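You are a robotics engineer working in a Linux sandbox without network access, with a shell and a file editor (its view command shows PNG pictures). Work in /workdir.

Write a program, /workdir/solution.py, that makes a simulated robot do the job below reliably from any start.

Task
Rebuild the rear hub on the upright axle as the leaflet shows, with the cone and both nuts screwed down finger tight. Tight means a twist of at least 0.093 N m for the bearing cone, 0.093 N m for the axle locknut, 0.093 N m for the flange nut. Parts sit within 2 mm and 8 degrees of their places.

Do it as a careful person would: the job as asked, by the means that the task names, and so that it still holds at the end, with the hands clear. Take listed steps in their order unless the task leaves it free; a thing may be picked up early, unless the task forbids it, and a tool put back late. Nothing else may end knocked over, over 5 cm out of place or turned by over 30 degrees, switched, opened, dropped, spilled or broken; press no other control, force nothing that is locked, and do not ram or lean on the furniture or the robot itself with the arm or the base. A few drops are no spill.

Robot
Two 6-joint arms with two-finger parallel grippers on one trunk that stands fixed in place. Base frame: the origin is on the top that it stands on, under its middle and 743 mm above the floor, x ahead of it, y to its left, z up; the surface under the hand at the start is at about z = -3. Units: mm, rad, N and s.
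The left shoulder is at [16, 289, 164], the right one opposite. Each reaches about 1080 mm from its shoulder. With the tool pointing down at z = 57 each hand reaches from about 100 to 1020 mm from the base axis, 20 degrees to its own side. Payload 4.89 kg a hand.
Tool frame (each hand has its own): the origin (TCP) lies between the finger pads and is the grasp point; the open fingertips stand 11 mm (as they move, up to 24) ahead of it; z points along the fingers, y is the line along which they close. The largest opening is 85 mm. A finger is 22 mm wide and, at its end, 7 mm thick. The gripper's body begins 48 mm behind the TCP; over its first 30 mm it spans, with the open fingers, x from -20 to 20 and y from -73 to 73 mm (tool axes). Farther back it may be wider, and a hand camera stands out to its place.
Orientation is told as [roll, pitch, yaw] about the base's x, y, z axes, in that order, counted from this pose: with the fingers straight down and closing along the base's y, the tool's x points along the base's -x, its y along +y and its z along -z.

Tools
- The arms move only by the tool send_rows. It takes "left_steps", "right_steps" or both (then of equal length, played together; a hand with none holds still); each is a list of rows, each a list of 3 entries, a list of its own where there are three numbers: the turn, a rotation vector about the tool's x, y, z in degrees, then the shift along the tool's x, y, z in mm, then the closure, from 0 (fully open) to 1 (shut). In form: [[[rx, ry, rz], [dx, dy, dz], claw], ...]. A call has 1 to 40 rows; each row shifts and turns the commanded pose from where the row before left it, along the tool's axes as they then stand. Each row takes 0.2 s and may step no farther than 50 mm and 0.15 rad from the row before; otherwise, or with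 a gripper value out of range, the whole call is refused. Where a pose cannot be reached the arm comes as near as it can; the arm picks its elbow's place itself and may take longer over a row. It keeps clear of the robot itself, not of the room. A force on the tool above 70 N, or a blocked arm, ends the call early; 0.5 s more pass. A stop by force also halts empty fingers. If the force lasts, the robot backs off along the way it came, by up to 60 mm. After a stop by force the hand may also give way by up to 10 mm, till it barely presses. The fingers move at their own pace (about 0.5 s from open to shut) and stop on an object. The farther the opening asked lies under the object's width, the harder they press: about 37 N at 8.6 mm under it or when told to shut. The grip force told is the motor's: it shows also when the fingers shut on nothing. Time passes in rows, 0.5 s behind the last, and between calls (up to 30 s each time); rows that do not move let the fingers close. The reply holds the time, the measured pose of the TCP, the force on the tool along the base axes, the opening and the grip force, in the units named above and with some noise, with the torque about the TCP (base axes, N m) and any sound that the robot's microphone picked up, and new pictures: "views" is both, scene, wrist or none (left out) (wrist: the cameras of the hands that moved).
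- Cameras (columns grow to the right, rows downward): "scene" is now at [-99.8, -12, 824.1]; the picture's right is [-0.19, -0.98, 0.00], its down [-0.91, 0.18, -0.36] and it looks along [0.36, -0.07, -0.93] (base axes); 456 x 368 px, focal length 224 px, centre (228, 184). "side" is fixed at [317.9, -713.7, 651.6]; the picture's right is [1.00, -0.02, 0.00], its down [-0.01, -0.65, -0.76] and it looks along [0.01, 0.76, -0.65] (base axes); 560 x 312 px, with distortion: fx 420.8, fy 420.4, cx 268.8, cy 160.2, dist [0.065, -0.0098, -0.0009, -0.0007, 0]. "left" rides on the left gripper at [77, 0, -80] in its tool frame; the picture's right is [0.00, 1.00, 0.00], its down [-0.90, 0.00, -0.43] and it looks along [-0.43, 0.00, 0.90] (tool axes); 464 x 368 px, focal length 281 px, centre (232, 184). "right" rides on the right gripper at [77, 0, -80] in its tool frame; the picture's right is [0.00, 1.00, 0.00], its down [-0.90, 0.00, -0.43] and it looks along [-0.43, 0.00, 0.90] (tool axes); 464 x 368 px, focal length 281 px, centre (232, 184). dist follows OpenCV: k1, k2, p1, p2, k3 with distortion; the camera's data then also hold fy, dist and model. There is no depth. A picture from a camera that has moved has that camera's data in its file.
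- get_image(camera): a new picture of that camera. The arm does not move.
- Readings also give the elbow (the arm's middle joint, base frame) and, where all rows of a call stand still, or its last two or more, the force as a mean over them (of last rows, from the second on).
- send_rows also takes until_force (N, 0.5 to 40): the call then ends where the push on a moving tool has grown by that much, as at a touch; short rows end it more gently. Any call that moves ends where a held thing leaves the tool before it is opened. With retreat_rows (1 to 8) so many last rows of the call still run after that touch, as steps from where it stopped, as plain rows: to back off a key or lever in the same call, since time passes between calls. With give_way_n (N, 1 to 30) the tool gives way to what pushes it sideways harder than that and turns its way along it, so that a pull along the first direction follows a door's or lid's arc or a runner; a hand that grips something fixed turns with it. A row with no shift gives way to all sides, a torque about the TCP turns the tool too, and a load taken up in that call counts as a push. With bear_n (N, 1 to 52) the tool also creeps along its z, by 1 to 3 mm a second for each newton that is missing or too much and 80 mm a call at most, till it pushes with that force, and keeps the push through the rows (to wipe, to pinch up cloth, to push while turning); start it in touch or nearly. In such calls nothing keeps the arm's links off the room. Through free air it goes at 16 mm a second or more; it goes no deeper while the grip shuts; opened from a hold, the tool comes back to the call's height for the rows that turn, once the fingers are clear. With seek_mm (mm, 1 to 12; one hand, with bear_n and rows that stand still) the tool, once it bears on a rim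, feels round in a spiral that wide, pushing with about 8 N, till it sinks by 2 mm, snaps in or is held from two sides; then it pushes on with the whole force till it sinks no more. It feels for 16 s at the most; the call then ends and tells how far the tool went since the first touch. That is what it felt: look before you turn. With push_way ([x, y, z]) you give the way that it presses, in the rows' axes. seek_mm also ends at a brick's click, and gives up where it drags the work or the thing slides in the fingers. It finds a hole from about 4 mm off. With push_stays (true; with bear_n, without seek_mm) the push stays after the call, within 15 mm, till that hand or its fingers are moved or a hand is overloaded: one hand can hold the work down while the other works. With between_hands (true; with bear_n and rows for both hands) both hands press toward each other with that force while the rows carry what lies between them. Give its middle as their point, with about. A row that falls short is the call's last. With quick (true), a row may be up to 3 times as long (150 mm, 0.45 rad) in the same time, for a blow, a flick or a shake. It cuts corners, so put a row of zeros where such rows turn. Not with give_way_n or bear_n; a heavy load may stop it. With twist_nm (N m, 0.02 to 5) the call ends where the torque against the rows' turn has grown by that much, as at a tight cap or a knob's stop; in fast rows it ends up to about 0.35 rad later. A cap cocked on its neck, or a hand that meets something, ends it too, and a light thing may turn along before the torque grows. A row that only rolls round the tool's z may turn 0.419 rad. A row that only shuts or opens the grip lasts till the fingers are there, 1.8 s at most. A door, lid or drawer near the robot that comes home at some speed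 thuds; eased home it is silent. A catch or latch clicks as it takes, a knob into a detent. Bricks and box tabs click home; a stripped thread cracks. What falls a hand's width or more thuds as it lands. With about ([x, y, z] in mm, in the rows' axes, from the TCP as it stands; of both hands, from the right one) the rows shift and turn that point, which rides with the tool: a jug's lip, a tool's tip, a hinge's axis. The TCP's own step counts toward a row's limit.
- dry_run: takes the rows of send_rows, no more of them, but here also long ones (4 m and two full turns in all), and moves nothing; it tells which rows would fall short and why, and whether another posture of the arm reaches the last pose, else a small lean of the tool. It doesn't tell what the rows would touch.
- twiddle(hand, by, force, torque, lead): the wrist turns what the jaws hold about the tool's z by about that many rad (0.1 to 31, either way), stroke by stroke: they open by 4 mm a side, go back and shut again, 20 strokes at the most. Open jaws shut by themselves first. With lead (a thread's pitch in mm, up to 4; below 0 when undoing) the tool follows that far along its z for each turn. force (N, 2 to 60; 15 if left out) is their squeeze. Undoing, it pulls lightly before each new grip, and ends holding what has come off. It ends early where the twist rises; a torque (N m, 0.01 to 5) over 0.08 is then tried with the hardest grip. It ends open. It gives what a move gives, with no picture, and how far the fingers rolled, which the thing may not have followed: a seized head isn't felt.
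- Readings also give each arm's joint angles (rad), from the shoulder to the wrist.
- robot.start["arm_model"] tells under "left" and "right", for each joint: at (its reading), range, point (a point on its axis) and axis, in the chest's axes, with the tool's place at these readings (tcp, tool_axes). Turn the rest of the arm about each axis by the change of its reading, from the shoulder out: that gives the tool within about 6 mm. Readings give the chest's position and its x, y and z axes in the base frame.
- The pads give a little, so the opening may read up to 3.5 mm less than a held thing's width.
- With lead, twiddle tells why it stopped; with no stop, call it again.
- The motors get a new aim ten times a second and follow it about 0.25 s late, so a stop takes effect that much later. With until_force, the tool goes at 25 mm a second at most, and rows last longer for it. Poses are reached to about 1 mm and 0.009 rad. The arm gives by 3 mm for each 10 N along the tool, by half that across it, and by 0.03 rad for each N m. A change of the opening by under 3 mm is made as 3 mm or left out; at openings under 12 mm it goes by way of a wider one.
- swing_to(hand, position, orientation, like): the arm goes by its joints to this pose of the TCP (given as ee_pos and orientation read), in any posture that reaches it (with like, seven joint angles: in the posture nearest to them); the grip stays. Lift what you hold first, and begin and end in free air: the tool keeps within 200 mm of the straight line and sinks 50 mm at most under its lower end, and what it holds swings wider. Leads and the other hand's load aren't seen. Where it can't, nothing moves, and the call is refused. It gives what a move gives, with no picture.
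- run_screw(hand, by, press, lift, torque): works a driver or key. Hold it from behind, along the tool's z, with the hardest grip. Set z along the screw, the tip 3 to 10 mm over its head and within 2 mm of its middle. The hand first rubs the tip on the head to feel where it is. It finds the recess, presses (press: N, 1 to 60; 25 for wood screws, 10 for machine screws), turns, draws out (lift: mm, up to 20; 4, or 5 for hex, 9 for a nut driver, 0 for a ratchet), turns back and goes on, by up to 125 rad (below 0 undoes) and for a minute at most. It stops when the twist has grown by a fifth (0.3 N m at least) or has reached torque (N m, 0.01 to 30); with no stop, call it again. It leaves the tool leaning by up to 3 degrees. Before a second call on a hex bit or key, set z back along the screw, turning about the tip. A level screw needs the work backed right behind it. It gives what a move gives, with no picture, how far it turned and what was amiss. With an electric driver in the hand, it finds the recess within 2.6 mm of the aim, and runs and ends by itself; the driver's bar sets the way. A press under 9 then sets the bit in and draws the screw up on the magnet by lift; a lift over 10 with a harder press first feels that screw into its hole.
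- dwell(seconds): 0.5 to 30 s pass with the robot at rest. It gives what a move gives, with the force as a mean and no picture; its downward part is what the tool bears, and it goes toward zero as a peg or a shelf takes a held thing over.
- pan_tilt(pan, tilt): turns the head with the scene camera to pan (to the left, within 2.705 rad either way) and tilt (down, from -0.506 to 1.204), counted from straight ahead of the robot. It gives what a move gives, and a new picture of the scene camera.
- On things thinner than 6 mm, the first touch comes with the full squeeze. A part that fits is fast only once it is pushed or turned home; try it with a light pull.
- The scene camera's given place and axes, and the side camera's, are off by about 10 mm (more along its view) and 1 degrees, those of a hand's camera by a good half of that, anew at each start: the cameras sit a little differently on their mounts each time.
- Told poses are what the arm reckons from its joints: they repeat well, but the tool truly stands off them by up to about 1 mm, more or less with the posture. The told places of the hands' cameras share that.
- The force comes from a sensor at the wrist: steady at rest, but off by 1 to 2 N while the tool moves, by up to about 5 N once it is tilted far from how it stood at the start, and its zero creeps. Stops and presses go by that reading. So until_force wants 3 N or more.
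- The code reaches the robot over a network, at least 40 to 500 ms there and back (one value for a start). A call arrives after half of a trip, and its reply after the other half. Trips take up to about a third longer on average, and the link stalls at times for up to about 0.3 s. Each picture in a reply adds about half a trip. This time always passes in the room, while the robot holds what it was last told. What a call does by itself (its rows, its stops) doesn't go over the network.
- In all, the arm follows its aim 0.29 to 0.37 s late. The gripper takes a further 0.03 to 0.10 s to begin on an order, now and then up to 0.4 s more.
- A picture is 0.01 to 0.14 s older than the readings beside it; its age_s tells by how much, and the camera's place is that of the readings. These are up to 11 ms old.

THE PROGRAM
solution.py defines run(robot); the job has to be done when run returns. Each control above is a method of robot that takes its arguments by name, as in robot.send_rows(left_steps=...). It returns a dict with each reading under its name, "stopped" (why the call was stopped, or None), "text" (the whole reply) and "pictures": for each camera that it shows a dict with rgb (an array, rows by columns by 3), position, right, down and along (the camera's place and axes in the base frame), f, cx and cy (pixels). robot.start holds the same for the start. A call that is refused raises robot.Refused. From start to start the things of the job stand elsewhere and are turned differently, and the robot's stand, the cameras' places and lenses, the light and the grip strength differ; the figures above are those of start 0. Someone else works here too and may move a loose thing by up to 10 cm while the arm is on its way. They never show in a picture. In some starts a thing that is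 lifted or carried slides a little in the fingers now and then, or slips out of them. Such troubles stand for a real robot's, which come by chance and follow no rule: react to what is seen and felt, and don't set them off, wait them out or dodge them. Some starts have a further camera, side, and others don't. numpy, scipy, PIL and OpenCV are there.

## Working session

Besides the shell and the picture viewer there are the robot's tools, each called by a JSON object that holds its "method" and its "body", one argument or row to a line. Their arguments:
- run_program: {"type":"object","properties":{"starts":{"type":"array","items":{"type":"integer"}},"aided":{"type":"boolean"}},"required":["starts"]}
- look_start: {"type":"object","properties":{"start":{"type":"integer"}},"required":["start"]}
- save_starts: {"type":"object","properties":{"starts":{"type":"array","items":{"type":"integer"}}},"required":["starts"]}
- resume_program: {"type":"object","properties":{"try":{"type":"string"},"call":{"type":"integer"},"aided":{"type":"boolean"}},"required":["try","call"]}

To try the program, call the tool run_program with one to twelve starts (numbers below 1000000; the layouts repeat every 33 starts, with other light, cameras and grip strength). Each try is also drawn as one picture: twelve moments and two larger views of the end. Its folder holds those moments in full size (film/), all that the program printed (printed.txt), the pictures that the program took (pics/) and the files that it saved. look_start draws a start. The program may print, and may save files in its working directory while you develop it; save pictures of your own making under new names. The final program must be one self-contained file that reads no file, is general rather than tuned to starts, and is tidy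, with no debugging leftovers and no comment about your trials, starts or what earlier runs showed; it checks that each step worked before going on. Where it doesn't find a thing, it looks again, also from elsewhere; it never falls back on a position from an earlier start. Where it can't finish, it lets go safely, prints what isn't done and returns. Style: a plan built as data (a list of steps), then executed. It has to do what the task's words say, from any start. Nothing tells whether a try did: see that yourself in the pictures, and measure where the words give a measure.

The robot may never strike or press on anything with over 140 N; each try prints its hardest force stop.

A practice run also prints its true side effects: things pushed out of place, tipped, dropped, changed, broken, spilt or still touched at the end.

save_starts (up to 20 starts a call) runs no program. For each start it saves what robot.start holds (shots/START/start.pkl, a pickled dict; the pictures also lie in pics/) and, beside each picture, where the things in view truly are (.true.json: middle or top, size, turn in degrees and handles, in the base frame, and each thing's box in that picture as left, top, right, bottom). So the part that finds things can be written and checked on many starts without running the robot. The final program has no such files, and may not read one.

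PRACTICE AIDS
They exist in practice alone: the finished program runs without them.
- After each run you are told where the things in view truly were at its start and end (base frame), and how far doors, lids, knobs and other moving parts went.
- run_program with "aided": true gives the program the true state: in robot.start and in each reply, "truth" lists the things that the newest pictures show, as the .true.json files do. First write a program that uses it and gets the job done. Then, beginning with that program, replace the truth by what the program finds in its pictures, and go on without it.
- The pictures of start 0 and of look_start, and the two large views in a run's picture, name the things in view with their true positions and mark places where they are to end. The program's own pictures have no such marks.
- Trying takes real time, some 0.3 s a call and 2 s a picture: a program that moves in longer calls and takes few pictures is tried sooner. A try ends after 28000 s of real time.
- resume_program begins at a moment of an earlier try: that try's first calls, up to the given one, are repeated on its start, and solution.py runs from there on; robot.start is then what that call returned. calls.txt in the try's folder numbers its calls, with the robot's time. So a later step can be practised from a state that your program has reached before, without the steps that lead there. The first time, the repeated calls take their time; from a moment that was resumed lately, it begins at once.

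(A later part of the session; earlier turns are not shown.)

View /tmp/m225.png

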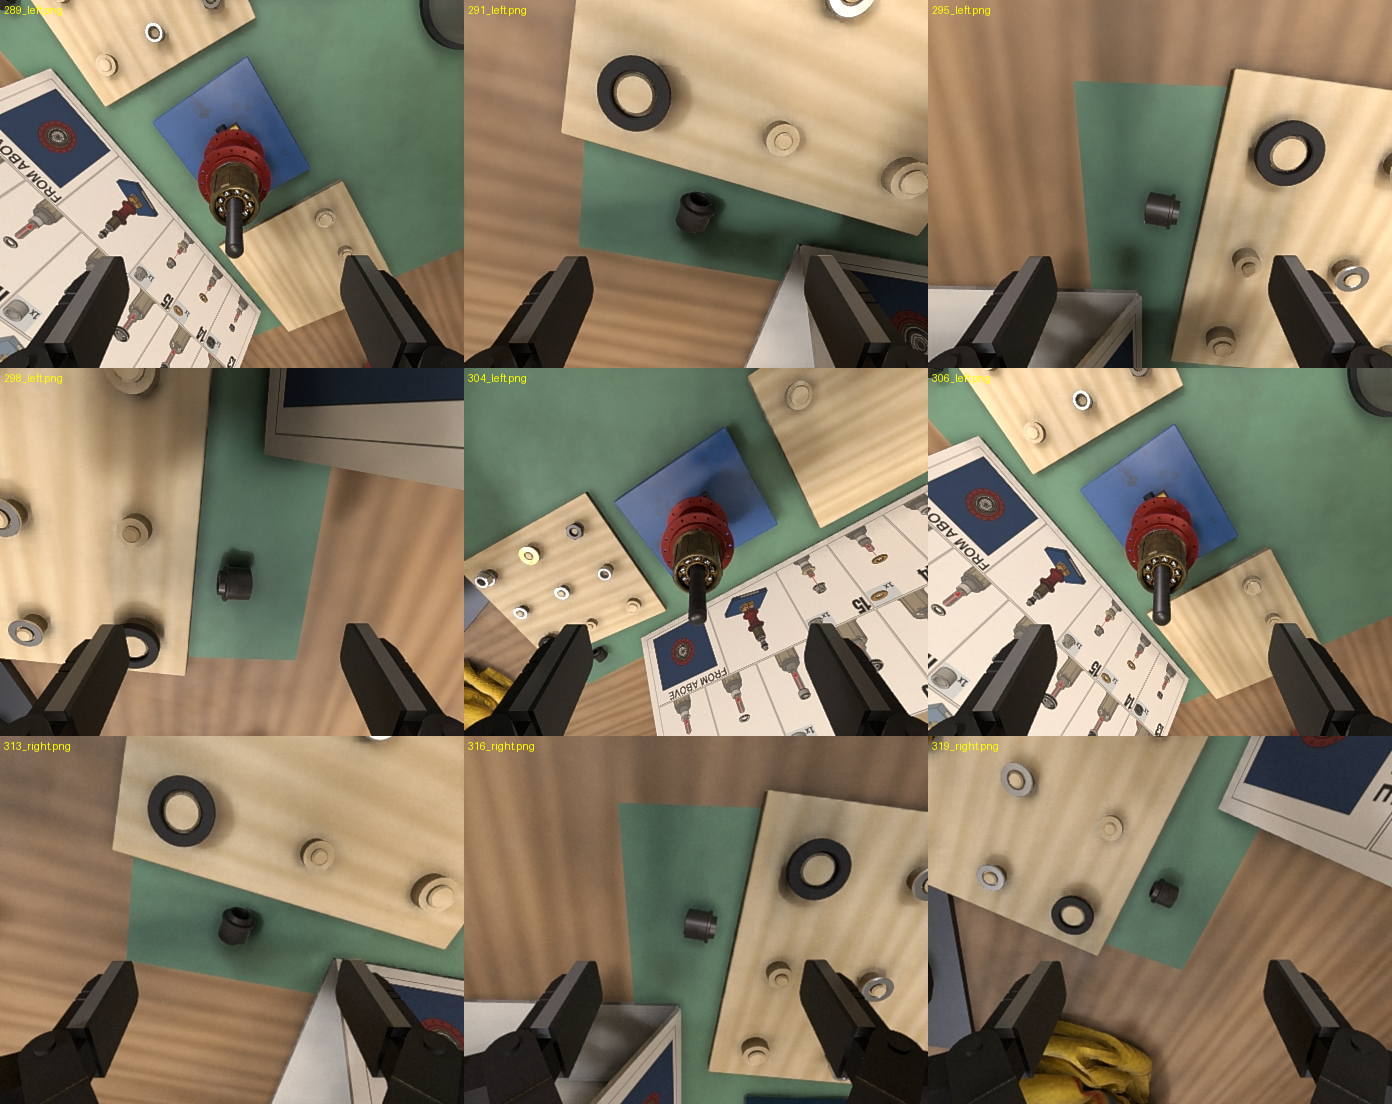

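View /tmp/ends.png

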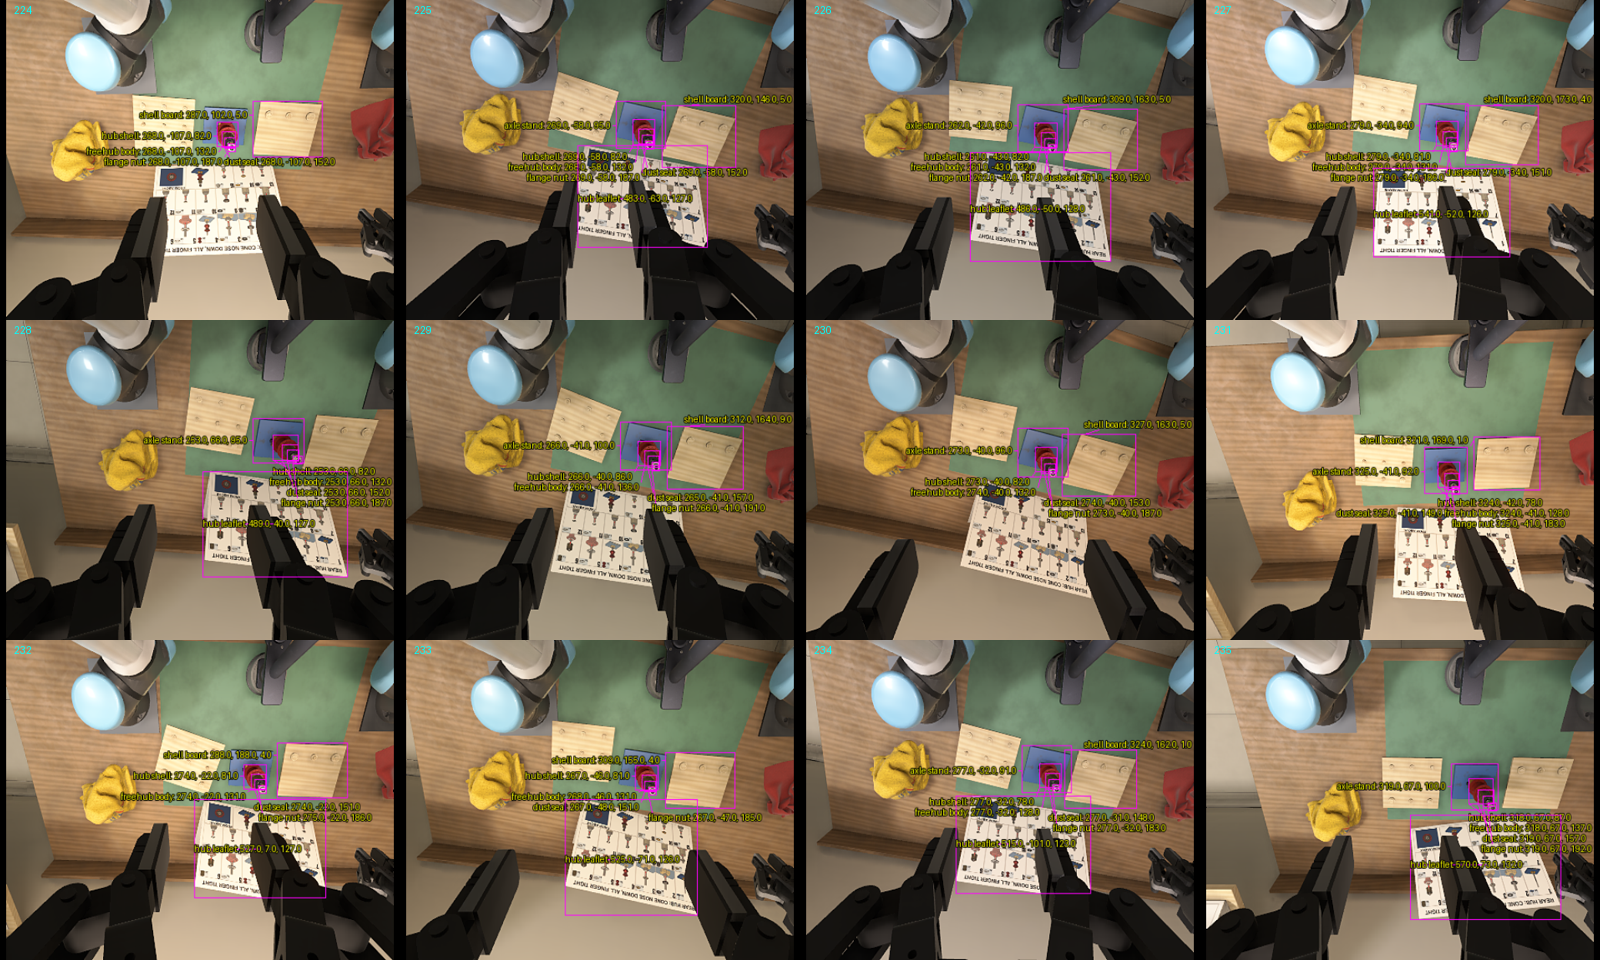

